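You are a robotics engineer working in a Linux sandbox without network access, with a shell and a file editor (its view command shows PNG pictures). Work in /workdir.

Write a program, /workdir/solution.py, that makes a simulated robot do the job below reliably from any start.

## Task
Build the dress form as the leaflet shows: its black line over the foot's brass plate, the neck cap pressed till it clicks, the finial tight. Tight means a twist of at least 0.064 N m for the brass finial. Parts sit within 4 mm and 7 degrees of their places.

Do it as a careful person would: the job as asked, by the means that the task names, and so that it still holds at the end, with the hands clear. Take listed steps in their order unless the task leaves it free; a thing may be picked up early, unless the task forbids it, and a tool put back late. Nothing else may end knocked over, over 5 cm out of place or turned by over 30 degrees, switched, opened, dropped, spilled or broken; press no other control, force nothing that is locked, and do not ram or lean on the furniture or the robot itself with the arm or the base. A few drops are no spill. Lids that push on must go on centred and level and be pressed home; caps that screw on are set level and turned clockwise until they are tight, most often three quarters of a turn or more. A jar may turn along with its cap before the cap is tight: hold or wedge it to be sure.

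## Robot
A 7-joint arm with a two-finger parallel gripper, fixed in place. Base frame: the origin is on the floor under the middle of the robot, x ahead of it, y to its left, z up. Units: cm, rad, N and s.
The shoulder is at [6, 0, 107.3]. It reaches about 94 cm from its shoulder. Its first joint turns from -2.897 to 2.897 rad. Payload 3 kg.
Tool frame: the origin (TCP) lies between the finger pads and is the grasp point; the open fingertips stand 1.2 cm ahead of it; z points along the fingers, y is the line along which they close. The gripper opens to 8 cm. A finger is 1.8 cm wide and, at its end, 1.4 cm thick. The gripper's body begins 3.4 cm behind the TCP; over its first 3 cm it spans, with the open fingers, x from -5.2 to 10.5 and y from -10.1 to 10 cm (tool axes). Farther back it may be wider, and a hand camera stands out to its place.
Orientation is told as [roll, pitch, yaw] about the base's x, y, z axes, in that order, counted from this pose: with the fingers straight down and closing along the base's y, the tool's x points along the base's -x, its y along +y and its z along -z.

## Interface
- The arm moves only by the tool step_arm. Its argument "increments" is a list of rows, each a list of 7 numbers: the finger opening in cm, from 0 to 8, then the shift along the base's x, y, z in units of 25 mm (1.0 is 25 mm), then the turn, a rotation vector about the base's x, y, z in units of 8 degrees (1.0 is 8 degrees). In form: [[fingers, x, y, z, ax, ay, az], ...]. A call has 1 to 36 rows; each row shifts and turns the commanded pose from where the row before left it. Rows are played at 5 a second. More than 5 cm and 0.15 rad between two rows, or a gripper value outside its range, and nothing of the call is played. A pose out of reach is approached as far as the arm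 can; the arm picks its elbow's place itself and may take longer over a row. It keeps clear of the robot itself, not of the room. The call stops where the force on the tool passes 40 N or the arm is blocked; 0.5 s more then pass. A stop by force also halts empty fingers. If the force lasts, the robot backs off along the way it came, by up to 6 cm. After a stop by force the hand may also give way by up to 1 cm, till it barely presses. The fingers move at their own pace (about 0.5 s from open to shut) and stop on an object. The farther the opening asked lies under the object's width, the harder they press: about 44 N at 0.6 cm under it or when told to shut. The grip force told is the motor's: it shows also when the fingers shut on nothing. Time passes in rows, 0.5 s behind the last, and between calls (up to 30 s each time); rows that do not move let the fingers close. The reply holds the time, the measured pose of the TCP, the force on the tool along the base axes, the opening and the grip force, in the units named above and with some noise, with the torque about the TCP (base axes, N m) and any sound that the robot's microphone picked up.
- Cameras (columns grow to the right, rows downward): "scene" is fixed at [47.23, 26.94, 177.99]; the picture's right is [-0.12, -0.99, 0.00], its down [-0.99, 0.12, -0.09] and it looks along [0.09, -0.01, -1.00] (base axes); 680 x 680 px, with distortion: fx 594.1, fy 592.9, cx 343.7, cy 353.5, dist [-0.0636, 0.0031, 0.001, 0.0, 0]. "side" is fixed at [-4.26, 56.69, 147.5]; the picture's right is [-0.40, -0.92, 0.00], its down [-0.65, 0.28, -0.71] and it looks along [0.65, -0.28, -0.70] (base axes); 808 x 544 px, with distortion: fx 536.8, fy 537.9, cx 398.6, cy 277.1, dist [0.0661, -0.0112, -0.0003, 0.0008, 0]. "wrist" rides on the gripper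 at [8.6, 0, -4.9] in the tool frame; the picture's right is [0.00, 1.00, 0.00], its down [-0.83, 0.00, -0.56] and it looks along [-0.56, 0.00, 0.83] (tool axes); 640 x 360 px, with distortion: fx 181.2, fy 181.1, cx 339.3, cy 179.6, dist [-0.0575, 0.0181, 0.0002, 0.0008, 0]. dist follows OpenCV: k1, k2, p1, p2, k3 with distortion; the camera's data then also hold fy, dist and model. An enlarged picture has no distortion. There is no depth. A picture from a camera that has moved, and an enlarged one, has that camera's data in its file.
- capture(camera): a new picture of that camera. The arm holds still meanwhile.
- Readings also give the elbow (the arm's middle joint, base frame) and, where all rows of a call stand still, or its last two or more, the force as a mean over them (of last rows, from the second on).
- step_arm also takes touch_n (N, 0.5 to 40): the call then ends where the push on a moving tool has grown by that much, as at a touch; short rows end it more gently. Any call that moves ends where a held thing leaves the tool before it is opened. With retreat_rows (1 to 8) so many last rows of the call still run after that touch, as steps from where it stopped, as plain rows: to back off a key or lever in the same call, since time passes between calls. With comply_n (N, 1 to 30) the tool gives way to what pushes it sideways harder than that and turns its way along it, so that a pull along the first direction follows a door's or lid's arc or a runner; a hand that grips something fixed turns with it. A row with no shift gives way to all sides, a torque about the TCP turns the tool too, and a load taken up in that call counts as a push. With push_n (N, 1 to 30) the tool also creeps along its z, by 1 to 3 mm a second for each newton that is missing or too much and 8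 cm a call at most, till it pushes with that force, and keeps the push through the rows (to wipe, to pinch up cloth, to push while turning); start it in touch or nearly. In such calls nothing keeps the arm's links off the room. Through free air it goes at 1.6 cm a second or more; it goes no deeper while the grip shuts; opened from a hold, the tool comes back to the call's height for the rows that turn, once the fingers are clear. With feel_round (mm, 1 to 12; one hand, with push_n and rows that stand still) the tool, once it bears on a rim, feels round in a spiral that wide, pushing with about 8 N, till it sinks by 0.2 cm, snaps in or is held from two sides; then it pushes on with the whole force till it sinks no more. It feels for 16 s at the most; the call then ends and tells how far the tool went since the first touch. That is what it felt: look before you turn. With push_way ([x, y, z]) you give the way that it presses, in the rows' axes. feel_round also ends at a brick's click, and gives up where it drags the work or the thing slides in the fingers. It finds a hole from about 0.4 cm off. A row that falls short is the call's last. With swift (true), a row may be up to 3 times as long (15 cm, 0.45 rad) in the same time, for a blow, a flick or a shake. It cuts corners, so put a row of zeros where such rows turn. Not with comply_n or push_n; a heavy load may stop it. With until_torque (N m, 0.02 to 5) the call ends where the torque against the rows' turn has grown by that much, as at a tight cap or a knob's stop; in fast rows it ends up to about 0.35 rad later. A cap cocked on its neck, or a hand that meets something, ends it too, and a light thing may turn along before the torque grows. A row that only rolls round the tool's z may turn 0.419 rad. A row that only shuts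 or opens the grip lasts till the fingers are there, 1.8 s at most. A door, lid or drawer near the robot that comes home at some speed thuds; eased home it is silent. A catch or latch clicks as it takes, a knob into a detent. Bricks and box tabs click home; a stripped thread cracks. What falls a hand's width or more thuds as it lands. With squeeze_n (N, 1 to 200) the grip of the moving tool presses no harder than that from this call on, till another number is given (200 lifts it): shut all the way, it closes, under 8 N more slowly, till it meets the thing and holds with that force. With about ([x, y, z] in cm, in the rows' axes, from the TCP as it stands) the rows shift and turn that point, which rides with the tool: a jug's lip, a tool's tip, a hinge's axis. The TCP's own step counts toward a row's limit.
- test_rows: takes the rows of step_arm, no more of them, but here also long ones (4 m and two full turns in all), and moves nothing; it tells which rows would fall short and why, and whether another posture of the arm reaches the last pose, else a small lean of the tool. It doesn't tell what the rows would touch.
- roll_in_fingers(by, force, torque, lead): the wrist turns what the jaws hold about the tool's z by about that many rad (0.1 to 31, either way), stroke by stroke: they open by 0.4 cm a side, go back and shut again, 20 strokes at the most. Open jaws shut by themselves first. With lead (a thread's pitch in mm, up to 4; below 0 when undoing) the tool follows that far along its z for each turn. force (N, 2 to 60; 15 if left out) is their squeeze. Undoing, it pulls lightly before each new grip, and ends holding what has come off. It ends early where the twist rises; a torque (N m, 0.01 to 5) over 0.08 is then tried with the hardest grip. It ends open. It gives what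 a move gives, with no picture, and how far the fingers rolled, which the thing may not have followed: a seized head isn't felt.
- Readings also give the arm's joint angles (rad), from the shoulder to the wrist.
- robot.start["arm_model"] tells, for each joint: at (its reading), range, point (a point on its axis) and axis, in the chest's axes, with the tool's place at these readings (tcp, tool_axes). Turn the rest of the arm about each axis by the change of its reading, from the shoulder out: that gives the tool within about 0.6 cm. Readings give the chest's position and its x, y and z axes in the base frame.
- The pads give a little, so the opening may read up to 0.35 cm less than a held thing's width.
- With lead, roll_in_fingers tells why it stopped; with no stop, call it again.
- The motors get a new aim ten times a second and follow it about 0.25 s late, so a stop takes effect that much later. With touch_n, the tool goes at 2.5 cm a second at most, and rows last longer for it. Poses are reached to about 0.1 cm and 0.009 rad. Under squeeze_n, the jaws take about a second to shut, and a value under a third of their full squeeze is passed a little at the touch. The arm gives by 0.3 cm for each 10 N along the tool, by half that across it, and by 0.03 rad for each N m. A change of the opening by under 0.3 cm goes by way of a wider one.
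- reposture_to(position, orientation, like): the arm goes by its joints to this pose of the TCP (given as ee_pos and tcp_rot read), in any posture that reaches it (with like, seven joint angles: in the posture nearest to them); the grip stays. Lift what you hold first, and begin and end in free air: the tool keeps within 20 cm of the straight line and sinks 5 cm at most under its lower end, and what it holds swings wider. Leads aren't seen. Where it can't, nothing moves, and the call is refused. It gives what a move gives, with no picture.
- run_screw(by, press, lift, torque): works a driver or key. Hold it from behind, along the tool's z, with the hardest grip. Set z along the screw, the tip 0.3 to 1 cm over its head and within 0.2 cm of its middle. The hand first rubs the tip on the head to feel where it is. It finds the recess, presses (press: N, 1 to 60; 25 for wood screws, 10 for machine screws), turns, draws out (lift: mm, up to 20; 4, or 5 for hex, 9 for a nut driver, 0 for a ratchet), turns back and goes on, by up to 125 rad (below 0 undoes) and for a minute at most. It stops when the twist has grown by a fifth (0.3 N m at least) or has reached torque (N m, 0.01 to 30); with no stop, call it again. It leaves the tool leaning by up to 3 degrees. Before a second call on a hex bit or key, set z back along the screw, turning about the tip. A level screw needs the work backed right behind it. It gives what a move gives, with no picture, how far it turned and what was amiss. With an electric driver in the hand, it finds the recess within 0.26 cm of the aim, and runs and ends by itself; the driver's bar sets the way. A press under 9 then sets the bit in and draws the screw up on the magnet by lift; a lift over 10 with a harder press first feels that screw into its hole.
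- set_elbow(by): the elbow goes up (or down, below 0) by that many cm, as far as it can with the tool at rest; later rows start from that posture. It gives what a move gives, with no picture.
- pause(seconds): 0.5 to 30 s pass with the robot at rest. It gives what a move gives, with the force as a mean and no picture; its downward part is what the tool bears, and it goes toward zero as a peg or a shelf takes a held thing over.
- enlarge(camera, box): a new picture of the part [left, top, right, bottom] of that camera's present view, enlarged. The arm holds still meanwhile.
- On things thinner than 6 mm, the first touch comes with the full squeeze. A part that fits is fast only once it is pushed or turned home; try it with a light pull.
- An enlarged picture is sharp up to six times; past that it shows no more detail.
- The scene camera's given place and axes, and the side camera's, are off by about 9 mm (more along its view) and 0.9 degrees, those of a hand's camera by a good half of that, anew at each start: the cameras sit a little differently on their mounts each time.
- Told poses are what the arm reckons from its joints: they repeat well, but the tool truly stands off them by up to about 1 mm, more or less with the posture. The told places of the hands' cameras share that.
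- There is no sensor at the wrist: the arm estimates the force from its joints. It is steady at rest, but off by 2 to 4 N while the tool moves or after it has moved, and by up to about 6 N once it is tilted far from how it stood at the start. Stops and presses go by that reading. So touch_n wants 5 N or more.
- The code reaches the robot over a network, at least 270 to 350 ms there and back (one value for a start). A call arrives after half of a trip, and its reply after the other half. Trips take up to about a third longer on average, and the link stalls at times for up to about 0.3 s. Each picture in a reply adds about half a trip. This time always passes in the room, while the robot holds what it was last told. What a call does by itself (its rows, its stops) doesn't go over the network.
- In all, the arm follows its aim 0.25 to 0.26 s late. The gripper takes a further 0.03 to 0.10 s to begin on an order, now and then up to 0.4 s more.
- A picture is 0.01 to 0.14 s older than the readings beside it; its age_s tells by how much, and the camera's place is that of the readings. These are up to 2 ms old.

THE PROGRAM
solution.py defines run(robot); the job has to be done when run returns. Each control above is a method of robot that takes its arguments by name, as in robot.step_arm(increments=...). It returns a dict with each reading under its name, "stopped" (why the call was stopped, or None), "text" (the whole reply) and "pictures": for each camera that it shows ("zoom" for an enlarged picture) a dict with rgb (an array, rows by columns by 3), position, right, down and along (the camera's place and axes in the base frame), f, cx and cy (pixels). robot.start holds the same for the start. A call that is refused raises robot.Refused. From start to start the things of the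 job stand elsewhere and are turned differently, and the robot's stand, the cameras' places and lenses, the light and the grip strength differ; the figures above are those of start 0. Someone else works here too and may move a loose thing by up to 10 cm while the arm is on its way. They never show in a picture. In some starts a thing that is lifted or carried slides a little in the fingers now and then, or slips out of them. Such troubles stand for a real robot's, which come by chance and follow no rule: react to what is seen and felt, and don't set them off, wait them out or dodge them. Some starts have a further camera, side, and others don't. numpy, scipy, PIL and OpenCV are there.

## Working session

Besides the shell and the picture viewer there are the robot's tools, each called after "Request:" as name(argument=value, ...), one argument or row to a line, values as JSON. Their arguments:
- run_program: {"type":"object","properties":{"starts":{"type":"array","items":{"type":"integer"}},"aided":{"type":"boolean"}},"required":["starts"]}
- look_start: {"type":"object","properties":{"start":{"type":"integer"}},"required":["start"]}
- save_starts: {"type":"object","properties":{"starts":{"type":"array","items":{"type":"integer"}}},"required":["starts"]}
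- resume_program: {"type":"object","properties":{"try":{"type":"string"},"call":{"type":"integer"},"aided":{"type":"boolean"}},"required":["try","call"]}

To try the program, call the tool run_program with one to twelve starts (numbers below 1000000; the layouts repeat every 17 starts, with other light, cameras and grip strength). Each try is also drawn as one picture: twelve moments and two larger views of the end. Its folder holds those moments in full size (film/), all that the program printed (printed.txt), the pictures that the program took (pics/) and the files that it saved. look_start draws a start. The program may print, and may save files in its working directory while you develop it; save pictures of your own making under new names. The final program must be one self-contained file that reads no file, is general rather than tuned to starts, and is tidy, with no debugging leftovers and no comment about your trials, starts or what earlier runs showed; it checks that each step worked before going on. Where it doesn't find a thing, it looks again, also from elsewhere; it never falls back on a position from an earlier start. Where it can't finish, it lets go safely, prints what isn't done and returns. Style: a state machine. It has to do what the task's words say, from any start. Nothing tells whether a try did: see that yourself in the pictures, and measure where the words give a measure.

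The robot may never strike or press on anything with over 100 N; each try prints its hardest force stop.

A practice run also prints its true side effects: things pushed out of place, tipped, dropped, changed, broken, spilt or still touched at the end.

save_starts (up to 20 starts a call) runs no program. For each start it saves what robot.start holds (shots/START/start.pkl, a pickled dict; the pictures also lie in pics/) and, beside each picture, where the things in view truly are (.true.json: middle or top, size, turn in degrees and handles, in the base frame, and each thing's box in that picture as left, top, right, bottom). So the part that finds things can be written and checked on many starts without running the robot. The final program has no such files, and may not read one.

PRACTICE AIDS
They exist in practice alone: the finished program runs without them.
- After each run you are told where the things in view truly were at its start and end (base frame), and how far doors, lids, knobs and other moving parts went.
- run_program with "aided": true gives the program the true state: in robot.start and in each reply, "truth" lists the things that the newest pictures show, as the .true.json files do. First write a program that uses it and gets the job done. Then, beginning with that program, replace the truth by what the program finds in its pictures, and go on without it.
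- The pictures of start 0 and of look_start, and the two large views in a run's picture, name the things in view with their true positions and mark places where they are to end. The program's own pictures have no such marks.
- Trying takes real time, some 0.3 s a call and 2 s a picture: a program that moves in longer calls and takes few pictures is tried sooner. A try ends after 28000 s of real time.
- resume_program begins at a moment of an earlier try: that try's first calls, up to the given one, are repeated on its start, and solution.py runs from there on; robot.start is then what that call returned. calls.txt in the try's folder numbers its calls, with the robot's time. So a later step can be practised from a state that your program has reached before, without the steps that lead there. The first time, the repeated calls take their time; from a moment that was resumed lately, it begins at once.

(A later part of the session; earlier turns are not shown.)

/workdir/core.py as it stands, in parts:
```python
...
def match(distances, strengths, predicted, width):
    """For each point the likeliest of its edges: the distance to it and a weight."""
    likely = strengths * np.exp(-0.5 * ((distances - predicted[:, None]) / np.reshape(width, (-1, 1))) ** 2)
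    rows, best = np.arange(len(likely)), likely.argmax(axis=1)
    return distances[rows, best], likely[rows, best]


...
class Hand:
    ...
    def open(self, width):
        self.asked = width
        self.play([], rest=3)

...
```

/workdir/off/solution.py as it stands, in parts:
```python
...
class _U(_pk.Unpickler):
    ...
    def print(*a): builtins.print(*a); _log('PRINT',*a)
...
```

Request:
run_program(
  starts=[800,801,802,803,804,805,806,807,808,809,810,811],
)

```text
start 800: the program ran to its end; ended at 1029 s after 446 calls; force stops 0; side effects: none; picture: runs/043_start800/film.png
truly, at the start (base frame, cm): dress form foot middle [60.1, 48.0, 75.2], turned -105.0 degrees; pin cushion middle [48.6, 36.5, 74.9], turned -23.0 degrees; turned post middle [43.6, 59.2, 79.6], turned -45.0 degrees; oval plate middle [19.0, 66.8, 76.2], turned 10.0 degrees; hip section middle [87.5, 26.1, 78.2], turned 5.0 degrees; waist section middle [49.0, 64.1, 78.1], turned -134.0 degrees; bust section middle [78.5, 16.2, 77.9], turned 130.0 degrees; shoulder section middle [34.9, 77.0, 78.1], turned -67.0 degrees; neck cap middle [59.2, 16.5, 75.1], turned -81.0 degrees; brass finial middle [76.4, 37.5, 76.2], turned 160.0 degrees; dress form parts board middle [38.0, 64.8, 75.2], turned -45.0 degrees
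truly, at the end (base frame, cm): dress form foot middle [60.1, 48.0, 75.2], turned -105.0 degrees; pin cushion middle [60.1, 48.0, 77.3], turned 21.0 degrees; turned post middle [60.1, 48.0, 79.5], turned -103.0 degrees; oval plate middle [60.1, 48.0, 84.0], turned 75.0 degrees; hip section middle [60.3, 47.9, 86.9], turned -104.0 degrees; waist section middle [60.1, 47.9, 91.6], turned -106.0 degrees; bust section middle [59.7, 48.0, 96.0], turned -106.0 degrees; shoulder section middle [60.0, 47.9, 100.4], turned -104.0 degrees; neck cap middle [60.1, 47.8, 104.0], turned -20.0 degrees; brass finial middle [60.1, 47.8, 105.7], turned -154.0 degrees
The dress form is built.

start 801: the program ran to its end; ended at 1091 s after 461 calls; force stops 0; side effects: none; picture: runs/043_start801/film.png
truly, at the start (base frame, cm): dress form foot middle [49.6, 27.8, 75.2], turned 24.0 degrees; pin cushion middle [39.9, 19.6, 74.9], turned -115.0 degrees; turned post middle [36.2, 38.0, 79.6], turned -41.0 degrees; oval plate middle [25.2, 57.0, 76.2], turned -79.0 degrees; hip section middle [85.4, 2.9, 78.1], turned 175.0 degrees; waist section middle [27.7, 24.8, 78.0], turned 5.0 degrees; bust section middle [72.8, -4.6, 77.9], turned 152.0 degrees; shoulder section middle [42.1, 47.5, 78.1], turned -54.0 degrees; neck cap middle [55.8, 16.4, 75.9], turned -118.0 degrees; brass finial middle [66.1, 22.0, 76.2], turned -19.0 degrees; dress form leaflet middle [69.0, 44.5, 87.3], turned -48.0 degrees; dress form parts board middle [65.7, 6.3, 74.4], turned -50.0 degrees; dress form parts board middle [30.2, 43.3, 75.2], turned -41.0 degrees
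truly, at the end (base frame, cm): dress form foot middle [49.6, 27.8, 75.2], turned 24.0 degrees; pin cushion middle [49.6, 27.8, 77.3], turned 103.0 degrees; turned post middle [49.6, 27.8, 79.5], turned 25.0 degrees; oval plate middle [49.6, 27.8, 84.0], turned -154.0 degrees; hip section middle [49.6, 27.9, 86.9], turned 25.0 degrees; waist section middle [49.6, 27.7, 91.6], turned 25.0 degrees; bust section middle [49.8, 27.3, 96.0], turned 26.0 degrees; shoulder section middle [49.7, 27.6, 100.4], turned 25.0 degrees; neck cap middle [49.6, 27.7, 104.0], turned 42.0 degrees; brass finial middle [49.6, 27.7, 105.7], turned 96.0 degrees
pin cushion, grasp: it is no longer where it was measured
pin cushion, inspect: it is not where it was thought to be
The dress form is built.

start 802: the program ran to its end; ended at 1111 s after 552 calls; force stops 0; side effects: none; picture: runs/043_start802/film.png
truly, at the start (base frame, cm): dress form foot middle [52.2, 20.2, 75.2], turned -42.0 degrees; pin cushion middle [47.7, 39.9, 75.7], turned -115.0 degrees; turned post middle [40.1, 34.4, 79.6], turned -45.0 degrees; oval plate middle [15.7, 42.7, 76.2], turned -56.0 degrees; hip section middle [83.2, -0.1, 78.2], turned 37.0 degrees; waist section middle [29.3, 40.1, 78.1], turned 2.0 degrees; bust section middle [72.0, 8.5, 77.9], turned 40.0 degrees; shoulder section middle [33.3, 59.0, 78.1], turned -94.0 degrees; neck cap middle [56.9, 10.7, 75.6], turned -108.0 degrees; brass finial middle [58.2, -10.7, 75.4], turned 176.0 degrees; dress form leaflet middle [72.2, 39.7, 87.3], turned -43.0 degrees; dress form parts board middle [34.4, 40.1, 75.2], turned -45.0 degrees; dress form parts board middle [71.2, 3.3, 74.4], turned -45.0 degrees
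truly, at the end (base frame, cm): dress form foot middle [52.2, 20.2, 75.2], turned -42.0 degrees; pin cushion middle [52.3, 20.3, 77.3], turned 88.0 degrees; turned post middle [52.2, 20.2, 79.5], turned 138.0 degrees; oval plate middle [52.2, 20.2, 84.0], turned 139.0 degrees; hip section middle [52.3, 20.3, 86.9], turned -42.0 degrees; waist section middle [52.2, 20.2, 91.6], turned -43.0 degrees; bust section middle [51.9, 19.9, 96.0], turned -44.0 degrees; shoulder section middle [52.1, 20.1, 100.4], turned -42.0 degrees; neck cap middle [52.2, 20.2, 104.0], turned -25.0 degrees; brass finial middle [52.2, 20.2, 105.7], turned -167.0 degrees
bust section, carry: it has left the fingers
The dress form is built.

start 803: the program ran to its end; ended at 997 s after 418 calls; force stops 0; side effects: none; picture: runs/043_start803/film.png
truly, at the start (base frame, cm): dress form foot middle [30.2, 52.9, 75.2], turned -65.0 degrees; pin cushion middle [12.5, 56.5, 75.7], turned 152.0 degrees; turned post middle [11.9, 63.8, 79.6], turned -46.0 degrees; oval plate middle [-5.6, 54.5, 75.4], turned -51.0 degrees; hip section middle [52.4, 28.3, 78.2], turned 60.0 degrees; waist section middle [2.2, 61.2, 78.1], turned 50.0 degrees; bust section middle [47.7, 16.0, 77.9], turned 178.0 degrees; shoulder section middle [15.8, 83.7, 77.8], turned 178.0 degrees; neck cap middle [58.9, 47.1, 75.1], turned -14.0 degrees; brass finial middle [26.0, 38.6, 75.4], turned 167.0 degrees; dress form parts board middle [46.0, 29.8, 74.4], turned -46.0 degrees
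truly, at the end (base frame, cm): dress form foot middle [30.2, 52.9, 75.2], turned -65.0 degrees; pin cushion middle [30.1, 53.0, 77.3], turned 102.0 degrees; turned post middle [30.2, 52.9, 79.5], turned -64.0 degrees; oval plate middle [30.2, 52.9, 84.0], turned -63.0 degrees; hip section middle [30.4, 53.0, 86.9], turned -64.0 degrees; waist section middle [30.2, 52.9, 91.6], turned -65.0 degrees; bust section middle [29.8, 52.7, 96.0], turned -63.0 degrees; shoulder section middle [30.1, 52.8, 100.4], turned -63.0 degrees; neck cap middle [30.2, 52.8, 104.2], turned -78.0 degrees; brass finial middle [30.2, 52.8, 105.8], turned 89.0 degrees
The dress form is built.

start 804: the program ran to its end; ended at 1038 s after 409 calls; force stops 0; side effects: none; picture: runs/043_start804/film.png
truly, at the start (base frame, cm): dress form foot middle [51.1, 41.1, 75.2], turned 160.0 degrees; pin cushion middle [42.6, 26.7, 74.9], turned 156.0 degrees; turned post middle [33.0, 48.6, 79.6], turned -45.0 degrees; oval plate middle [25.3, 31.7, 75.9], turned 129.0 degrees; hip section middle [82.9, 20.0, 78.1], turned 2.0 degrees; waist section middle [7.2, 52.9, 78.0], turned 63.0 degrees; bust section middle [55.7, 17.8, 77.9], turned 161.0 degrees; shoulder section middle [35.4, 64.9, 78.1], turned 145.0 degrees; neck cap middle [58.4, -3.9, 75.1], turned 64.0 degrees; brass finial middle [35.5, 23.8, 75.4], turned -73.0 degrees; dress form parts board middle [27.4, 54.2, 75.2], turned -45.0 degrees; dress form leaflet middle [66.9, 53.2, 87.3], turned -43.0 degrees
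truly, at the end (base frame, cm): dress form foot middle [51.1, 41.1, 75.2], turned 160.0 degrees; pin cushion middle [51.2, 41.0, 77.3], turned 16.0 degrees; turned post middle [51.1, 41.1, 79.5], turned 160.0 degrees; oval plate middle [51.2, 41.0, 84.0], turned -18.0 degrees; hip section middle [51.1, 40.9, 86.9], turned 161.0 degrees; waist section middle [51.2, 41.0, 91.6], turned 160.0 degrees; bust section middle [51.4, 41.4, 96.0], turned 161.0 degrees; shoulder section middle [51.3, 41.1, 100.4], turned 161.0 degrees; neck cap middle [51.3, 41.0, 104.0], turned 105.0 degrees; brass finial middle [51.3, 41.0, 105.7], turned -167.0 degrees
The dress form is built.

start 805: the program ran to its end; ended at 1035 s after 449 calls; force stops 0; side effects: none; picture: runs/043_start805/film.png
truly, at the start (base frame, cm): dress form foot middle [58.5, 36.3, 75.2], turned 59.0 degrees; pin cushion middle [40.7, 59.7, 75.7], turned 1.0 degrees; turned post middle [43.6, 45.0, 79.6], turned -45.0 degrees; oval plate middle [34.7, 34.0, 76.2], turned 165.0 degrees; hip section middle [58.5, 5.8, 77.8], turned -36.0 degrees; waist section middle [48.5, 52.9, 78.1], turned 56.0 degrees; bust section middle [45.4, 19.8, 77.1], turned 11.0 degrees; shoulder section middle [42.2, 70.6, 77.7], turned -43.0 degrees; neck cap middle [84.8, 4.1, 75.9], turned 155.0 degrees; brass finial middle [74.8, 31.9, 76.2], turned -123.0 degrees; dress form parts board middle [38.0, 50.7, 75.2], turned -45.0 degrees
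truly, at the end (base frame, cm): dress form foot middle [58.5, 36.3, 75.2], turned 59.0 degrees; pin cushion middle [58.5, 36.2, 77.3], turned -75.0 degrees; turned post middle [58.4, 36.3, 79.5], turned 58.0 degrees; oval plate middle [58.4, 36.2, 84.0], turned -119.0 degrees; hip section middle [58.3, 36.3, 86.9], turned 63.0 degrees; waist section middle [58.4, 36.3, 91.6], turned 62.0 degrees; bust section middle [58.8, 36.1, 96.0], turned 61.0 degrees; shoulder section middle [58.6, 36.2, 100.4], turned 60.0 degrees; neck cap middle [58.5, 36.3, 104.0], turned 7.0 degrees; brass finial middle [58.5, 36.3, 105.7], turned -93.0 degrees
The dress form is built.

start 806: the program ran to its end; ended at 1019 s after 443 calls; force stops 0; side effects: none; picture: runs/043_start806/film.png
truly, at the start (base frame, cm): dress form foot middle [63.1, 30.3, 75.2], turned 158.0 degrees; pin cushion middle [37.5, 24.9, 74.9], turned 14.0 degrees; turned post middle [47.2, 41.5, 79.6], turned -45.0 degrees; oval plate middle [23.8, 49.6, 76.2], turned 28.0 degrees; hip section middle [82.7, 17.9, 78.2], turned -3.0 degrees; waist section middle [55.8, 43.7, 78.1], turned 139.0 degrees; bust section middle [79.0, 1.3, 77.9], turned -70.0 degrees; shoulder section middle [34.4, 41.3, 78.1], turned -168.0 degrees; neck cap middle [56.0, 15.3, 75.1], turned -58.0 degrees; brass finial middle [66.8, 1.8, 76.2], turned -135.0 degrees; dress form parts board middle [79.3, 9.3, 74.4], turned -45.0 degrees
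truly, at the end (base frame, cm): dress form foot middle [63.1, 30.3, 75.2], turned 158.0 degrees; pin cushion middle [63.2, 30.4, 77.3], turned -54.0 degrees; turned post middle [63.1, 30.3, 79.5], turned 159.0 degrees; oval plate middle [63.0, 30.3, 84.0], turned 159.0 degrees; hip section middle [63.0, 30.1, 86.9], turned 157.0 degrees; waist section middle [63.0, 30.2, 91.6], turned 156.0 degrees; bust section middle [63.2, 30.6, 96.0], turned 156.0 degrees; shoulder section middle [63.1, 30.3, 100.4], turned 158.0 degrees; neck cap middle [63.1, 30.2, 104.0], turned 115.0 degrees; brass finial middle [63.1, 30.2, 105.7], turned -124.0 degrees
bust section, carry: the arm was stopped: stopped in row 15: the held thing left the tool; the commanded pose is now the measured one
The dress form is built.

start 807: the program ran to its end; ended at 1190 s after 528 calls; force stops 0; side effects: none; picture: runs/043_start807/film.png
truly, at the start (base frame, cm): dress form foot middle [41.2, 40.7, 75.2], turned -36.0 degrees; pin cushion middle [27.6, 60.7, 75.7], turned -102.0 degrees; turned post middle [36.6, 59.2, 79.6], turned -45.0 degrees; oval plate middle [10.9, 63.4, 76.2], turned 174.0 degrees; hip section middle [81.8, 18.8, 78.0], turned -123.0 degrees; waist section middle [22.2, 70.0, 78.1], turned 83.0 degrees; bust section middle [61.3, 24.4, 77.9], turned 83.0 degrees; shoulder section middle [43.9, 67.5, 78.1], turned 131.0 degrees; neck cap middle [55.3, 52.5, 75.1], turned 39.0 degrees; brass finial middle [70.5, 40.0, 76.2], turned -1.0 degrees
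truly, at the end (base frame, cm): dress form foot middle [41.2, 40.8, 75.2], turned -36.0 degrees; pin cushion middle [41.2, 40.8, 77.3], turned 178.0 degrees; turned post middle [41.2, 40.7, 79.5], turned 145.0 degrees; oval plate middle [41.2, 40.7, 84.0], turned -35.0 degrees; hip section middle [41.3, 40.9, 86.9], turned -37.0 degrees; waist section middle [41.2, 40.8, 91.6], turned -35.0 degrees; bust section middle [41.0, 40.4, 96.0], turned -35.0 degrees; shoulder section middle [41.2, 40.7, 100.4], turned -35.0 degrees; neck cap middle [41.3, 40.7, 104.0], turned 21.0 degrees; brass finial middle [41.3, 40.7, 105.7], turned 9.0 degrees
waist section, carry: it has left the fingers
waist section, carry: the arm was stopped: stopped in row 9: the held thing left the tool; the commanded pose is now the measured one
The dress form is built.

start 808: the program ran to its end; ended at 1124 s after 513 calls; force stops 0; side effects: none; picture: runs/043_start808/film.png
truly, at the start (base frame, cm): dress form foot middle [50.8, 26.7, 75.2], turned 55.0 degrees; pin cushion middle [53.0, 50.9, 75.7], turned -59.0 degrees; turned post middle [43.2, 45.3, 79.6], turned -47.0 degrees; oval plate middle [33.9, 51.1, 76.2], turned 121.0 degrees; hip section middle [87.2, 12.3, 78.2], turned 99.0 degrees; waist section middle [29.2, 64.7, 77.9], turned 105.0 degrees; bust section middle [65.6, 21.6, 77.9], turned -46.0 degrees; shoulder section middle [18.8, 50.2, 78.1], turned -80.0 degrees; neck cap middle [64.5, -2.0, 75.7], turned -160.0 degrees; brass finial middle [76.4, -3.2, 76.2], turned -31.0 degrees; dress form parts board middle [37.8, 51.2, 75.2], turned -47.0 degrees; dress form parts board middle [72.5, 11.1, 74.4], turned -37.0 degrees
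truly, at the end (base frame, cm): dress form foot middle [50.8, 26.7, 75.2], turned 55.0 degrees; pin cushion middle [50.7, 26.7, 77.3], turned 131.0 degrees; turned post middle [50.8, 26.7, 79.5], turned 55.0 degrees; oval plate middle [50.8, 26.7, 84.0], turned 56.0 degrees; hip section middle [50.6, 26.8, 86.9], turned 56.0 degrees; waist section middle [50.7, 26.7, 91.6], turned 55.0 degrees; bust section middle [51.1, 26.4, 96.0], turned 55.0 degrees; shoulder section middle [50.9, 26.6, 100.4], turned 57.0 degrees; neck cap middle [50.8, 26.7, 104.0], turned 150.0 degrees; brass finial middle [50.8, 26.7, 105.7], turned -11.0 degrees
waist section, carry: the arm was stopped: stopped in row 6: the held thing left the tool; the commanded pose is now the measured one
finial, carry: the arm was stopped: stopped in row 21: the held thing left the tool; the commanded pose is now the measured one
The dress form is built.

start 809: the program ran to its end; ended at 1042 s after 443 calls; force stops 0; side effects: none; picture: runs/043_start809/film.png
truly, at the start (base frame, cm): dress form foot middle [50.5, 40.8, 75.2], turned -72.0 degrees; pin cushion middle [16.4, 64.5, 75.6], turned 102.0 degrees; turned post middle [33.0, 48.6, 79.6], turned -45.0 degrees; oval plate middle [39.4, 69.3, 75.4], turned 146.0 degrees; hip section middle [79.3, 17.6, 78.2], turned -51.0 degrees; waist section middle [25.1, 40.9, 78.1], turned -96.0 degrees; bust section middle [43.3, 23.8, 77.1], turned -136.0 degrees; shoulder section middle [25.4, 72.0, 78.1], turned 69.0 degrees; neck cap middle [60.8, 0.4, 75.9], turned -91.0 degrees; brass finial middle [63.2, 28.5, 76.2], turned -6.0 degrees; dress form parts board middle [27.4, 54.2, 75.2], turned -45.0 degrees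; dress form leaflet middle [64.5, 55.1, 87.3], turned -46.0 degrees
truly, at the end (base frame, cm): dress form foot middle [50.5, 40.8, 75.2], turned -72.0 degrees; pin cushion middle [50.5, 40.9, 77.3], turned -17.0 degrees; turned post middle [50.5, 40.8, 79.5], turned -71.0 degrees; oval plate middle [50.5, 40.8, 84.0], turned -71.0 degrees; hip section middle [50.6, 40.8, 86.9], turned -71.0 degrees; waist section middle [50.5, 40.7, 91.6], turned -72.0 degrees; bust section middle [50.0, 40.6, 96.0], turned -71.0 degrees; shoulder section middle [50.3, 40.6, 100.4], turned -71.0 degrees; neck cap middle [50.4, 40.6, 104.0], turned -103.0 degrees; brass finial middle [50.4, 40.6, 105.7], turned 134.0 degrees
pin cushion, seat: the arm was stopped: stopped in row 2: the held thing left the tool; the commanded pose is now the measured one
pin cushion, carry: it has left the fingers
hip section, carry: the arm was stopped: stopped in row 12: the held thing left the tool; the commanded pose is now the measured one
The dress form is built.

start 810: the program ran to its end; ended at 981 s after 430 calls; force stops 0; side effects: none; picture: runs/043_start810/film.png
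truly, at the start (base frame, cm): dress form foot middle [57.7, 28.1, 75.2], turned 155.0 degrees; pin cushion middle [44.5, 59.0, 75.7], turned -44.0 degrees; turned post middle [47.2, 41.5, 79.6], turned -45.0 degrees; oval plate middle [27.8, 47.6, 76.2], turned 158.0 degrees; hip section middle [74.8, 19.8, 78.2], turned 99.0 degrees; waist section middle [34.6, 62.2, 77.9], turned -110.0 degrees; bust section middle [45.9, 18.5, 77.1], turned 132.0 degrees; shoulder section middle [51.3, 49.4, 78.1], turned -21.0 degrees; neck cap middle [73.3, 8.6, 75.9], turned 23.0 degrees; brass finial middle [56.3, 8.7, 75.4], turned 31.0 degrees
truly, at the end (base frame, cm): dress form foot middle [57.7, 28.1, 75.2], turned 155.0 degrees; pin cushion middle [57.7, 28.2, 77.3], turned 172.0 degrees; turned post middle [57.7, 28.1, 79.5], turned 155.0 degrees; oval plate middle [57.7, 28.1, 84.0], turned 153.0 degrees; hip section middle [57.6, 27.9, 86.9], turned 152.0 degrees; waist section middle [57.7, 28.0, 91.6], turned 154.0 degrees; bust section middle [57.9, 28.4, 96.0], turned 155.0 degrees; shoulder section middle [57.7, 28.2, 100.4], turned 156.0 degrees; neck cap middle [57.7, 28.0, 104.0], turned 14.0 degrees; brass finial middle [57.7, 28.0, 105.7], turned -8.0 degrees
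The dress form is built.

start 811: the program ran to its end; ended at 1080 s after 500 calls; force stops 0; side effects: none; picture: runs/043_start811/film.png
truly, at the start (base frame, cm): dress form foot middle [58.3, 29.3, 75.2], turned -85.0 degrees; pin cushion middle [53.5, 3.8, 75.3], turned -158.0 degrees; turned post middle [43.6, 38.0, 79.6], turned -45.0 degrees; oval plate middle [24.1, 32.6, 75.9], turned 160.0 degrees; hip section middle [82.6, -1.6, 78.2], turned -18.0 degrees; waist section middle [32.0, 38.4, 78.1], turned -50.0 degrees; bust section middle [74.7, 20.3, 77.9], turned 147.0 degrees; shoulder section middle [50.7, 59.8, 77.3], turned -162.0 degrees; neck cap middle [42.2, 19.1, 75.1], turned -64.0 degrees; brass finial middle [50.4, 12.9, 75.4], turned -122.0 degrees; dress form parts board middle [38.0, 43.6, 75.2], turned -45.0 degrees
truly, at the end (base frame, cm): dress form foot middle [58.3, 29.3, 75.2], turned -85.0 degrees; pin cushion middle [58.3, 29.3, 77.3], turned -152.0 degrees; turned post middle [58.3, 29.3, 79.5], turned -84.0 degrees; oval plate middle [58.3, 29.3, 84.0], turned 95.0 degrees; hip section middle [58.5, 29.3, 86.9], turned -87.0 degrees; waist section middle [58.4, 29.3, 91.6], turned -86.0 degrees; bust section middle [58.0, 29.2, 96.0], turned -86.0 degrees; shoulder section middle [58.3, 29.2, 100.4], turned -85.0 degrees; neck cap middle [58.4, 29.2, 104.2], turned -67.0 degrees; brass finial middle [58.4, 29.2, 105.8], turned 94.0 degrees
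waist section, carry: the arm was stopped: stopped in row 11: the held thing left the tool; the commanded pose is now the measured one
neck cap, grasp: it is no longer where it was measured
neck cap, inspect: it is not where it was thought to be
The dress form is built.
```

```bash
cd /workdir; ls runs/043_start811 | head; cat t45.py | head -40; grep -n -i "click\|snap\|torque\|push_n" runs/043_start811/calls.txt | cut -c1-200 | tail -12; tail -3 runs/043_start811/calls.txt | cut -c1-200
```

```text
calls.txt
film
film.png
pics
printed.txt
solution.py
import numpy as np
# end states of run 033: foot, cushion, post, plate, hip, waist, bust, shoulder, cap, finial (x, y, z, yaw)
R={500:[(63.1,30.3,75.2,158),(63.0,30.3,77.3,0),(63.1,30.3,79.5,158),(63.0,30.3,84.0,157),(63.0,30.1,86.9,155),(63.0,30.2,91.6,152),(63.3,30.6,96.0,154),(63.1,30.4,100.4,156),(63.1,30.3,104.0,0),(63.1,30.3,105.7,0)],
501:[(41.2,40.7,75.2,-36),(41.3,40.8,77.3,0),(41.2,40.8,79.5,145),(41.2,40.8,84,-34),(41.3,40.9,86.9,-36),(41.2,40.8,91.6,-36),(41.0,40.4,96,-34),(41.1,40.6,100.4,-35),(41.3,40.7,104.2,0),(41.3,40.7,105.8,0)],
502:[(50.8,26.7,75.2,55),(50.8,26.7,77.3,0),(50.8,26.7,79.5,-125),(50.8,26.7,84,54),(50.6,26.9,86.9,53),(50.8,26.8,91.6,51),(51.1,26.5,96,53),(50.9,26.7,100.4,55),(50.8,26.7,104,0),(50.8,26.7,105.7,0)],
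503:[(50.5,40.8,75.2,-72),(50.5,40.8,77.3,0),(50.5,40.8,79.5,-73),(50.5,40.9,84,-73),(50.7,40.9,86.9,-75),(50.5,40.9,91.6,-74),(50.1,40.7,96,-72),(50.3,40.8,100.4,-72),(50.4,40.9,104.2,0),(50.4,40.9,105.8,0)],
504:[(57.7,28.1,75.2,155),(57.8,28.2,77.3,0),(57.7,28.1,79.5,154),(57.7,28.1,84,154),(57.6,28.0,86.9,153),(57.7,28.1,91.6,151),(57.9,28.5,96,153),(57.7,28.2,100.4,155),(57.7,28.1,104,0),(57.7,28.1,105.7,0)],
505:[(58.3,29.3,75.2,-85),(58.4,29.4,77.3,0),(58.3,29.3,79.5,95),(58.3,29.3,84,94),(58.5,29.3,86.9,-83),(58.4,29.3,91.6,-85),(57.9,29.3,96,-85),(58.2,29.4,100.4,-86),(58.3,29.4,104,0),(58.3,29.4,105.7,0)],
506:[(39.8,22.4,75.2,173),(39.8,22.4,77.3,0),(39.7,22.3,79.5,-7),(39.8,22.3,84,173),(39.7,22.1,86.9,172),(39.7,22.2,91.6,172),(39.8,22.7,96,172),(39.7,22.4,100.4,172),(39.7,22.3,104,0),(39.7,22.3,105.7,0)],
507:[(59.6,41.0,75.2,-112),(59.7,41.0,77.3,0),(59.6,41.0,79.5,69),(59.6,41.0,84,-112),(59.8,41.0,86.9,-112),(59.7,41.0,91.6,-115),(59.2,41.3,96,-113),(59.5,41.2,100.4,-112),(59.6,41.1,104,0),(59.6,41.1,105.7,0)],
508:[(45.2,36.4,75.2,-127),(45.1,36.5,77.3,0),(45.2,36.4,79.5,-127),(45.2,36.5,84,52),(45.4,36.4,86.9,-129),(45.3,36.5,91.6,-129),(44.9,36.9,96,-129),(45.1,36.7,100.4,-127),(45.2,36.6,104,0),(45.2,36.6,105.7,0)],
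509:[(58.4,26.2,75.2,73),(58.4,26.2,77.3,0),(58.4,26.1,79.5,-107),(58.5,26.1,84,74),(58.3,26.2,86.9,72),(58.4,26.2,91.6,72),(58.8,26.0,96,72),(58.5,26.1,100.4,72),(58.4,26.1,104,0),(58.4,26.1,105.7,0)],
510:[(60.0,36.6,75.2,71),(60.0,36.6,77.3,0),(60.0,36.6,79.5,-108),(60.0,36.7,84,72),(59.8,36.8,86.9,71),(59.9,36.8,91.6,71),(60.3,36.7,96,72),(60.0,36.8,100.4,72),(59.9,36.9,104.2,0),(59.9,36.9,105.8,0)],
511:[(60.1,48.0,75.2,-105),(60.1,48.0,77.3,0),(60.1,48.0,79.5,-105),(60.0,48.0,84,76),(60.2,47.9,86.9,-106),(60.1,47.9,91.6,-103),(59.6,48.0,96,-105),(59.9,47.9,100.4,-105),(60.1,47.9,104,0),(60.1,47.9,105.7,0)]}
import solution as S
np.set_printoptions(precision=2,suppress=True,linewidth=200)
nominal=np.array([(t.shape.low+t.shape.high)/2+[0,0,t.seat] for t in S.PARTS]); print(nominal.T)
for s,r in R.items():
    r=np.array(r,float); a=np.radians(r[0,3]); Rz=np.array([[np.cos(a),-np.sin(a),0],[np.sin(a),np.cos(a),0],[0,0,1]])
    d=(r[1:,:3]-[r[0,0],r[0,1],74])@Rz-nominal
    y=[((r[i,3]-r[0,3])*k+180)%360/k-180/k for i,k in ((2,2),(3,2),(4,1),(5,1),(6,1),(7,1))]
    print(s,'mm',np.round(10*np.linalg.norm(d,axis=1),1),'yaw',np.array(y))
498 1074.0 s enlarge
499 1078.2 s step_arm
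500 1079.6 s reposture_to
```

View /workdir/runs/043_start811/film.png

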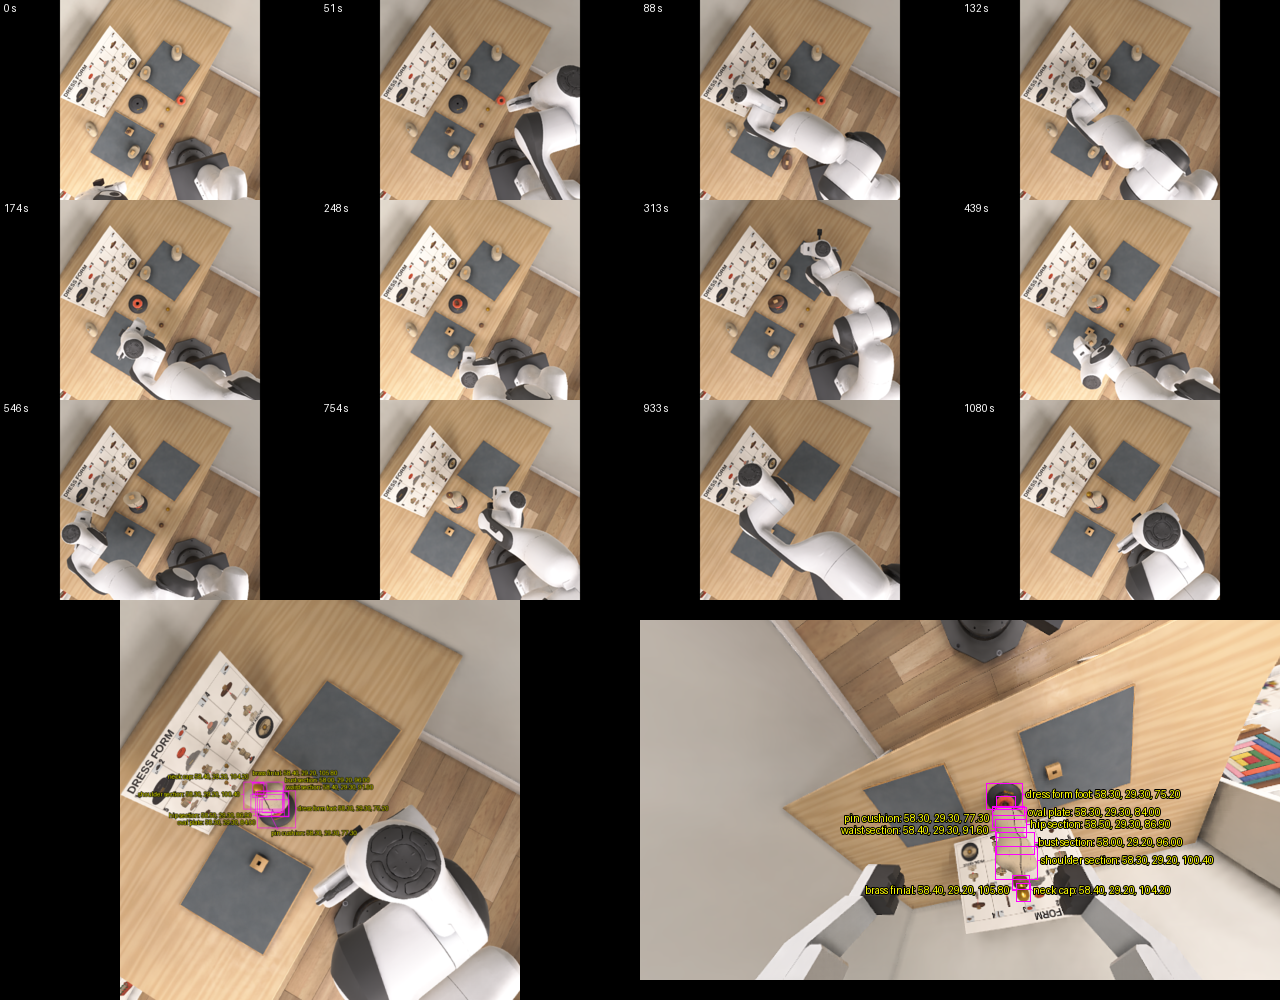

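```bash
cd /workdir && cat > t56.py <<'E'
import numpy as np, solution as S
R={800:[(60.1,48.0,75.2,-105),(60.1,48.0,77.3,0),(60.1,48.0,79.5,-103),(60.1,48.0,84,75),(60.3,47.9,86.9,-104),(60.1,47.9,91.6,-106),(59.7,48.0,96,-106),(60.0,47.9,100.4,-104),(60.1,47.8,104,0),(60.1,47.8,105.7,0)],
801:[(49.6,27.8,75.2,24),(49.6,27.8,77.3,0),(49.6,27.8,79.5,25),(49.6,27.8,84,-154),(49.6,27.9,86.9,25),(49.6,27.7,91.6,25),(49.8,27.3,96,26),(49.7,27.6,100.4,25),(49.6,27.7,104,0),(49.6,27.7,105.7,0)],
802:[(52.2,20.2,75.2,-42),(52.3,20.3,77.3,0),(52.2,20.2,79.5,138),(52.2,20.2,84,139),(52.3,20.3,86.9,-42),(52.2,20.2,91.6,-43),(51.9,19.9,96,-44),(52.1,20.1,100.4,-42),(52.2,20.2,104,0),(52.2,20.2,105.7,0)],
803:[(30.2,52.9,75.2,-65),(30.1,53.0,77.3,0),(30.2,52.9,79.5,-64),(30.2,52.9,84,-63),(30.4,53.0,86.9,-64),(30.2,52.9,91.6,-65),(29.8,52.7,96,-63),(30.1,52.8,100.4,-63),(30.2,52.8,104.2,0),(30.2,52.8,105.8,0)],
804:[(51.1,41.1,75.2,160),(51.2,41.0,77.3,0),(51.1,41.1,79.5,160),(51.2,41.0,84,-18),(51.1,40.9,86.9,161),(51.2,41.0,91.6,160),(51.4,41.4,96,161),(51.3,41.1,100.4,161),(51.3,41.0,104,0),(51.3,41.0,105.7,0)],
805:[(58.5,36.3,75.2,59),(58.5,36.2,77.3,0),(58.4,36.3,79.5,58),(58.4,36.2,84,-119),(58.3,36.3,86.9,63),(58.4,36.3,91.6,62),(58.8,36.1,96,61),(58.6,36.2,100.4,60),(58.5,36.3,104,0),(58.5,36.3,105.7,0)],
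806:[(63.1,30.3,75.2,158),(63.2,30.4,77.3,0),(63.1,30.3,79.5,159),(63.0,30.3,84,159),(63.0,30.1,86.9,157),(63.0,30.2,91.6,156),(63.2,30.6,96,156),(63.1,30.3,100.4,158),(63.1,30.2,104,0),(63.1,30.2,105.7,0)],
807:[(41.2,40.8,75.2,-36),(41.2,40.8,77.3,0),(41.2,40.7,79.5,145),(41.2,40.7,84,-35),(41.3,40.9,86.9,-37),(41.2,40.8,91.6,-35),(41.0,40.4,96,-35),(41.2,40.7,100.4,-35),(41.3,40.7,104,0),(41.3,40.7,105.7,0)],
808:[(50.8,26.7,75.2,55),(50.7,26.7,77.3,0),(50.8,26.7,79.5,55),(50.8,26.7,84,56),(50.6,26.8,86.9,56),(50.7,26.7,91.6,55),(51.1,26.4,96,55),(50.9,26.6,100.4,57),(50.8,26.7,104,0),(50.8,26.7,105.7,0)],
809:[(50.5,40.8,75.2,-72),(50.5,40.9,77.3,0),(50.5,40.8,79.5,-71),(50.5,40.8,84,-71),(50.6,40.8,86.9,-71),(50.5,40.7,91.6,-72),(50.0,40.6,96,-71),(50.3,40.6,100.4,-71),(50.4,40.6,104,0),(50.4,40.6,105.7,0)],
810:[(57.7,28.1,75.2,155),(57.7,28.2,77.3,0),(57.7,28.1,79.5,155),(57.7,28.1,84,153),(57.6,27.9,86.9,152),(57.7,28.0,91.6,154),(57.9,28.4,96,155),(57.7,28.2,100.4,156),(57.7,28.0,104,0),(57.7,28.0,105.7,0)],
811:[(58.3,29.3,75.2,-85),(58.3,29.3,77.3,0),(58.3,29.3,79.5,-84),(58.3,29.3,84,95),(58.5,29.3,86.9,-87),(58.4,29.3,91.6,-86),(58.0,29.2,96,-86),(58.3,29.2,100.4,-85),(58.4,29.2,104.2,0),(58.4,29.2,105.8,0)]}
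np.set_printoptions(precision=2,suppress=True,linewidth=200)
nominal=np.array([(t.shape.low+t.shape.high)/2+[0,0,t.seat] for t in S.PARTS])
for s,r in R.items():
    r=np.array(r,float); a=np.radians(r[0,3]); Rz=np.array([[np.cos(a),-np.sin(a),0],[np.sin(a),np.cos(a),0],[0,0,1]])
    d=(r[1:,:3]-[r[0,0],r[0,1],74])@Rz-nominal
    y=[((r[i,3]-r[0,3])*k+180)%360/k-180/k for i,k in ((2,2),(3,2),(4,1),(5,1),(6,1),(7,1))]
    print(s,'mm',np.round(10*np.linalg.norm(d,axis=1),1),'yaw',np.array(y))
E
python t56.py; for s in 902 901; do echo "## $s"; sed -n '/SEAT neck cap/,$p' runs/042_start$s/log.txt | grep "^==\|push_n\|roll_in\|recognise neck\|recognise fin" | grep -v "CHOOSE\|PLAN" | cut -c1-250; done; cmp solution.py runs/043_start811/solution.py && echo same
```

```text
800 mm [0.2 0.2 0.5 0.8 0.9 1.  1.2 2.  2.1] yaw [ 2.  0.  1. -1. -1.  1.]
801 mm [0.2 0.2 0.5 0.8 1.3 1.4 1.2 1.2 1.5] yaw [1. 2. 1. 1. 2. 1.]
802 mm [1.4 0.2 0.5 0.2 0.4 0.4 0.4 0.5 1.1] yaw [ 0.  1.  0. -1. -2.  0.]
803 mm [1.5 0.2 0.5 0.7 0.4 0.5 0.6 1.8 2.3] yaw [1. 2. 1. 0. 2. 2.]
804 mm [1.5 0.2 1.5 0.8 1.3 1.8 1.9 2.4 2.7] yaw [0. 2. 1. 0. 1. 1.]
805 mm [1.1 1.1 1.5 1.  0.7 0.4 0.5 0.5 1.1] yaw [-1.  2.  4.  3.  2.  1.]
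806 mm [1.4 0.2 1.1 0.7 1.1 0.8 1.  1.2 1.5] yaw [ 1.  1. -1. -2. -2.  0.]
807 mm [0.2 0.9 1.1 0.3 0.4 0.8 0.6 1.4 1.6] yaw [ 1.  1. -1.  1.  1.  1.]
808 mm [1.  0.2 0.5 0.7 0.8 0.8 0.5 0.5 1.1] yaw [0. 1. 1. 0. 0. 2.]
809 mm [1.1 0.2 0.5 0.7 1.1 1.4 2.  2.2 2.4] yaw [1. 1. 1. 0. 1. 1.]
810 mm [1.  0.2 0.5 0.7 0.7 0.7 0.4 1.2 1.6] yaw [ 0. -2. -3. -1.  0.  1.]
811 mm [0.2 0.2 0.5 0.5 0.7 1.1 1.3 2.  2.5] yaw [ 1.  0. -2. -1. -1.  0.]
## 902
== #339 t=656 real 782 SEAT neck cap  j3 0.02 dq 0.02 
== #349 t=673 real 806 INSPECT neck cap  j3 0.04 dq 0.03 
   recognise neck cap 0.89 [0.89] moved [-0.02 -0.04  0.01] err [ 0.06  0.01 -0.03] yaw 0.0 tilt 1.1/0 cpu 0.1
   recognise neck cap 0.86 [0.92 0.79] moved [-0.04 -0.01  0.01] err [ 0.02  0.   -0.03] yaw 0.0 tilt 0.7/0 cpu 0.2
== #353 t=679 real 813 PRESS neck cap  j3 0.19 dq 0.19 
     #360 step_arm {'push_n': 24} [60.1, 48.02, 105.64] F [-1.1, 2.0, 24.6] open 1.18 
== #362 t=694 real 830 INSPECT neck cap  j3 0.03 dq 0.03 
   recognise neck cap 0.92 [0.92] moved [ 0.04 -0.    0.02] err [ 0.06 -0.09 -0.01] yaw 0.0 tilt 1.0/0 cpu 0.1
   recognise neck cap 0.90 [0.87 0.92] moved [-0.    0.04 -0.02] err [ 0.06 -0.06 -0.03] yaw 0.0 tilt 0.5/0 cpu 0.2
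== #366 t=701 real 838 INSPECT finial  j3 -0.08 dq 0.08 
   recognise finial 0.89 [0.89] moved [-0.01 -0.02  0.02] err [-0.   -0.01 -0.07] yaw 0.0 tilt 0.6/0 cpu 0.1
   recognise finial 0.89 [0.89 0.88] moved [ 0.04  0.01 -0.03] err [ 0.03 -0.01 -0.1 ] yaw 0.0 tilt 0.4/0 cpu 0.2
== #374 t=715 real 853 GRASP finial  j3 0.07 dq 0.06 grip pitch 0 cost 0.0
== #383 t=735 real 871 CARRY finial  j3 -0.11 dq 0.12 
== #385 t=740 real 879 SEAT finial  j3 0.14 dq 0.14 
== #395 t=754 real 900 INSPECT finial  j3 0.15 dq 0.15 
   recognise finial 0.91 [0.91] moved [ 0.06 -0.09  0.12] err [ 0.05 -0.11  0.06] yaw 0.0 tilt 0.6/0 cpu 0.1
   recognise finial 0.88 [0.89 0.87] moved [-0.06  0.08 -0.11] err [ 0.01 -0.03 -0.05] yaw 0.0 tilt 0.6/0 cpu 0.3
== #400 t=762 real 910 SCREW finial  j3 -0.12 dq 0.12 
     #406 roll_in_fingers {'by': 8, 'force': 15, 'torque': 0.1, 'lead': 1.0} [60.11, 48.06, 106.65] F [0.2, 1.2, 1.2] open 3.5 fingers rolled: 7.994 | strokes: 4
     #408 roll_in_fingers {'by': 8, 'force': 15, 'torque': 0.1, 'lead': 1.0} [60.07, 48.08, 106.66] F [1.3, 1.4, -0.1] open 3.53 fingers rolled: 7.994 | strokes: 4
     #410 roll_in_fingers {'by': 8, 'force': 15, 'torque': 0.1, 'lead': 1.0} [59.93, 48.07, 106.58] F [-0.4, 0.6, 1.1] open 3.53 fingers rolled: 7.994 | strokes: 4
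     #412 roll_in_fingers {'by': 8, 'force': 15, 'torque': 0.1, 'lead': 1.0} [60.28, 48.08, 106.5] F [0.1, 2.3, -0.1] open 3.53 fingers rolled: 7.994 | strokes: 4
     #414 roll_in_fingers {'by': 8, 'force': 15, 'torque': 0.1, 'lead': 1.0} [60.05, 48.11, 106.43] F [-0.7, 1.6, 1.0] open 3.53 fingers rolled: 6.388 | strokes: 5 | stopped: the twist at the wrist rose to the torque asked for
== #416 t=940 real 1234 INSPECT finial  j3 0.47 dq 0.47 
   recognise finial 0.93 [0.93] moved [ 0.05 -0.14 -0.45] err [ 0.06 -0.08  0.1 ] yaw 0.0 tilt 0.1/0 cpu 0.1
   recognise finial 0.89 [0.89 0.89] moved [-0.09  0.05 -0.14] err [-0.03 -0.01 -0.04] yaw 0.0 tilt 0.8/0 cpu 0.3
== #422 t=948 real 1243 VERIFY finial  j3 -0.09 dq 0.10 
== #426 t=957 real 1252 STRAIGHTEN finial  j3 -0.14 dq 0.15 
== #441 t=983 real 1300 INSPECT finial  j3 0.11 dq 0.11 
   recognise finial 0.91 [0.91] moved [ 0.06 -0.14  0.05] err [ 0.02 -0.12  0.02] yaw 0.0 tilt 0.6/0 cpu 0.2
   recognise finial 0.87 [0.9  0.83] moved [-0.06  0.1  -0.08] err [-0.01 -0.02 -0.06] yaw 0.0 tilt 0.8/0 cpu 0.3
== #445 t=989 real 1307 VERIFY finial  j3 -0.00 dq 0.00 
== #449 t=997 real 1315 FINISH finial  j3 -0.06 dq 0.07 
## 901
== #290 t=584 real 723 SEAT neck cap  j3 0.10 dq 0.10 
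== #300 t=601 real 750 INSPECT neck cap  j3 0.11 dq 0.11 
   recognise neck cap 0.87 [0.87] moved [-0.02 -0.01  0.02] err [ 0.01 -0.01 -0.05] yaw 0.0 tilt 0.7/0 cpu 0.1
   recognise neck cap 0.90 [0.92 0.87] moved [ 0.01 -0.   -0.  ] err [ 0.01 -0.02 -0.06] yaw 0.0 tilt 0.5/0 cpu 0.2
== #304 t=607 real 758 PRESS neck cap  j3 0.18 dq 0.17 
     #310 step_arm {'push_n': 24} [60.19, 36.67, 105.48] F [-1.3, 0.0, 23.7] open 1.05 heard: snap
== #312 t=622 real 775 INSPECT neck cap  j3 0.14 dq 0.14 
   recognise neck cap 0.90 [0.9] moved [-0.    0.08 -0.17] err [ 0.01  0.07 -0.03] yaw 0.0 tilt 0.6/0 cpu 0.1
   recognise neck cap 0.86 [0.83 0.9 ] moved [-0.02 -0.05  0.06] err [-0.01  0.01  0.03] yaw 0.0 tilt 0.6/0 cpu 0.3
== #316 t=628 real 783 INSPECT finial  j3 0.13 dq 0.13 
   recognise finial 0.90 [0.9] moved [-0.09  0.    0.44] err [ 0.02 -0.04 -0.08] yaw 0.0 tilt 0.4/0 cpu 0.1
   recognise finial 0.92 [0.96 0.88] moved [-0.04 -0.01  0.04] err [-0.01 -0.05 -0.04] yaw 0.0 tilt 0.5/0 cpu 0.1
== #323 t=644 real 798 GRASP finial  j3 0.03 dq 0.03 grip pitch 36 cost 2.4
== #330 t=658 real 811 CARRY finial  j3 0.05 dq 0.10 
== #334 t=671 real 828 SEAT finial  j3 -0.05 dq 0.06 
== #344 t=685 real 850 INSPECT finial  j3 -0.02 dq 0.03 
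   recognise finial 0.92 [0.92] moved [-0.03  0.03  0.05] err [-0.03  0.11  0.02] yaw 0.0 tilt 0.8/0 cpu 0.1
   recognise finial 0.88 [0.9  0.85] moved [ 0.08 -0.13 -0.1 ] err [ 0.06  0.01 -0.08] yaw 0.0 tilt 0.8/0 cpu 0.2
== #348 t=692 real 858 SCREW finial  j3 0.00 dq 0.00 
     #354 roll_in_fingers {'by': 8, 'force': 15, 'torque': 0.1, 'lead': 1.0} [60.06, 36.7, 106.55] F [1.7, -0.9, -1.7] open 3.51 fingers rolled: 7.994 | strokes: 4
     #356 roll_in_fingers {'by': 8, 'force': 15, 'torque': 0.1, 'lead': 1.0} [60.15, 36.6, 106.45] F [-0.6, 0.3, -1.7] open 3.54 fingers rolled: 7.994 | strokes: 4
     #358 roll_in_fingers {'by': 8, 'force': 15, 'torque': 0.1, 'lead': 1.0} [59.99, 36.62, 106.32] F [-0.2, 0.5, -1.4] open 3.51 fingers rolled: 7.994 | strokes: 4
     #360 roll_in_fingers {'by': 8, 'force': 15, 'torque': 0.1, 'lead': 1.0} [59.97, 36.54, 106.21] F [-0.7, 0.3, 0.7] open 3.51 fingers rolled: 7.994 | strokes: 4
     #362 roll_in_fingers {'by': 8, 'force': 15, 'torque': 0.1, 'lead': 1.0} [60.14, 36.56, 106.25] F [0.7, -0.5, -0.8] open 3.51 fingers rolled: 6.161 | strokes: 5 | stopped: the twist at the wrist rose to the torque asked for
== #364 t=871 real 1190 INSPECT finial  j3 0.48 dq 0.48 
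   recognise finial 0.93 [0.93] moved [-0.02 -0.04 -0.49] err [ 0.12 -0.03  0.03] yaw 0.0 tilt 0.0/0 cpu 0.2
   recognise finial 0.87 [0.85 0.9 ] moved [-0.1   0.07 -0.13] err [ 0.02  0.04 -0.1 ] yaw 0.0 tilt 0.7/0 cpu 0.4
== #370 t=880 real 1199 VERIFY finial  j3 -0.05 dq 0.06 
== #376 t=891 real 1210 STRAIGHTEN finial  j3 -0.03 dq 0.04 
== #390 t=916 real 1262 INSPECT finial  j3 0.10 dq 0.11 
   recognise finial 0.90 [0.9] moved [-0.   -0.14  0.03] err [ 0.01  0.   -0.07] yaw 0.0 tilt 0.7/0 cpu 0.2
   recognise finial 0.90 [0.89 0.9 ] moved [-0.04  0.04 -0.02] err [-0.01  0.03 -0.09] yaw 0.0 tilt 0.7/0 cpu 0.3
== #394 t=922 real 1269 VERIFY finial  j3 0.10 dq 0.10 
== #401 t=935 real 1281 FINISH finial  j3 -0.14 dq 0.15 
same
```

```bash
cd /workdir && sed -n '/SEAT neck cap/,/PRESS neck cap/p' runs/042_start902/log.txt | cut -c1-330; python - <<'E'
import glob,re,collections
c=collections.Counter()
for f in sorted(glob.glob('runs/0[34]*/log.txt')):
    L=open(f).read().split('\n'); st=None; ev=[]
    for l in L:
        m=re.match(r'== #(\d+) t=\S+ real \S+ (\w+) ([a-z ]+?) (staging)? ?j3',l)
        if m: st=(m[2],m[3])
        m=re.search(r'heard: ([a-z, ]+)',l)
        if m and ('snap' in m[1] or 'click' in m[1]): ev.append((st,m[1].strip()))
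    c[tuple(ev)]+=1
for k,v in c.most_common(): print(v,k)
E
```

```text
== #339 t=656 real 782 SEAT neck cap  j3 0.02 dq 0.02 
   in_hand 0.86 shift [-0. -0.  0.] turn [0.14 0.04 0.  ] err [-0.01 -0.07 -0.05] yaw 0.0 tilt 0.3/0
   fit seat shoulder section [0.8] moved [ 0.02  0.03 -0.04] -0.1 err [ 0.01  0.01 -0.05] yaw 0.1 tilt 0.1/0
     #347 step_arm {'touch_n': 6} [60.2, 48.05, 104.32] F [-0.3, 0.6, 4.8] open 2.77 
   creep from [-0.02  0.02  1.45] to [0.05 0.06 0.4 ] turn [ 0.11  0.06 -0.25]
     #348 step_arm {} [60.2, 48.04, 104.34] F [-0.4, 1.4, -1.0] open 5.05 heard: snap
== #349 t=673 real 806 INSPECT neck cap  j3 0.04 dq 0.03 
   recognise neck cap 0.89 [0.89] moved [-0.02 -0.04  0.01] err [ 0.06  0.01 -0.03] yaw 0.0 tilt 1.1/0 cpu 0.1
   recognise neck cap 0.86 [0.92 0.79] moved [-0.04 -0.01  0.01] err [ 0.02  0.   -0.03] yaw 0.0 tilt 0.7/0 cpu 0.2
== #353 t=679 real 813 PRESS neck cap  j3 0.19 dq 0.19 
59 ((('PRESS', 'neck cap'), 'snap'),)
15 ((('SEAT', 'neck cap'), 'snap'),)
8 ()
1 ((('PRESS', 'neck cap'), 'snap'), (('SEAT', 'neck cap'), 'snap'))
```

```bash
cd /workdir && cmp solution.py final_043.py && cmp solution.py runs/043_start800/solution.py && echo "tested file in place"; wc -l solution.py; grep -n -i "open(\|pickle\|truth\|trial\|debug\|\bstart [0-9]\|import " solution.py; grep -n "print(" solution.py; python - <<'E'
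import ast,re
src=open('/workdir/solution.py').read(); t=ast.parse(src)
names=[n.name for n in ast.walk(t) if isinstance(n,(ast.FunctionDef,ast.ClassDef))]
names+=[x.id for n in t.body if isinstance(n,ast.Assign) for y in n.targets for x in ast.walk(y) if isinstance(x,ast.Name)]
print('used once only:',[n for n in set(names) if len(re.findall(r'\b%s\b'%n,src,re.I))<2])
E
cat runs/043_start8*/printed.txt | grep -c "left the"
```

```text
tested file in place
2008 solution.py
8:import collections
9:import contextlib
10:import enum
11:import functools
12:import itertools
14:import cv2
15:import numpy as np
16:from scipy.spatial import ConvexHull, cKDTree
17:from scipy.spatial.transform import Rotation
1324:    def open(self, width):
1658:        self.hand.open(self.grip.opening)
1979:        self.hand.open(max(self.hand.opening, self.grip.opening if self.grip else 0))
1430:            print(f"{self.part.name}, {state.name.lower()}: {trouble}")
1987:        print("Not done:", ", ".join(undone + ["the check of the black line over the brass plate"]))
2001:            print("The dress form is built.")
used once only: ['run', '__getitem__', '__contains__']
10
```

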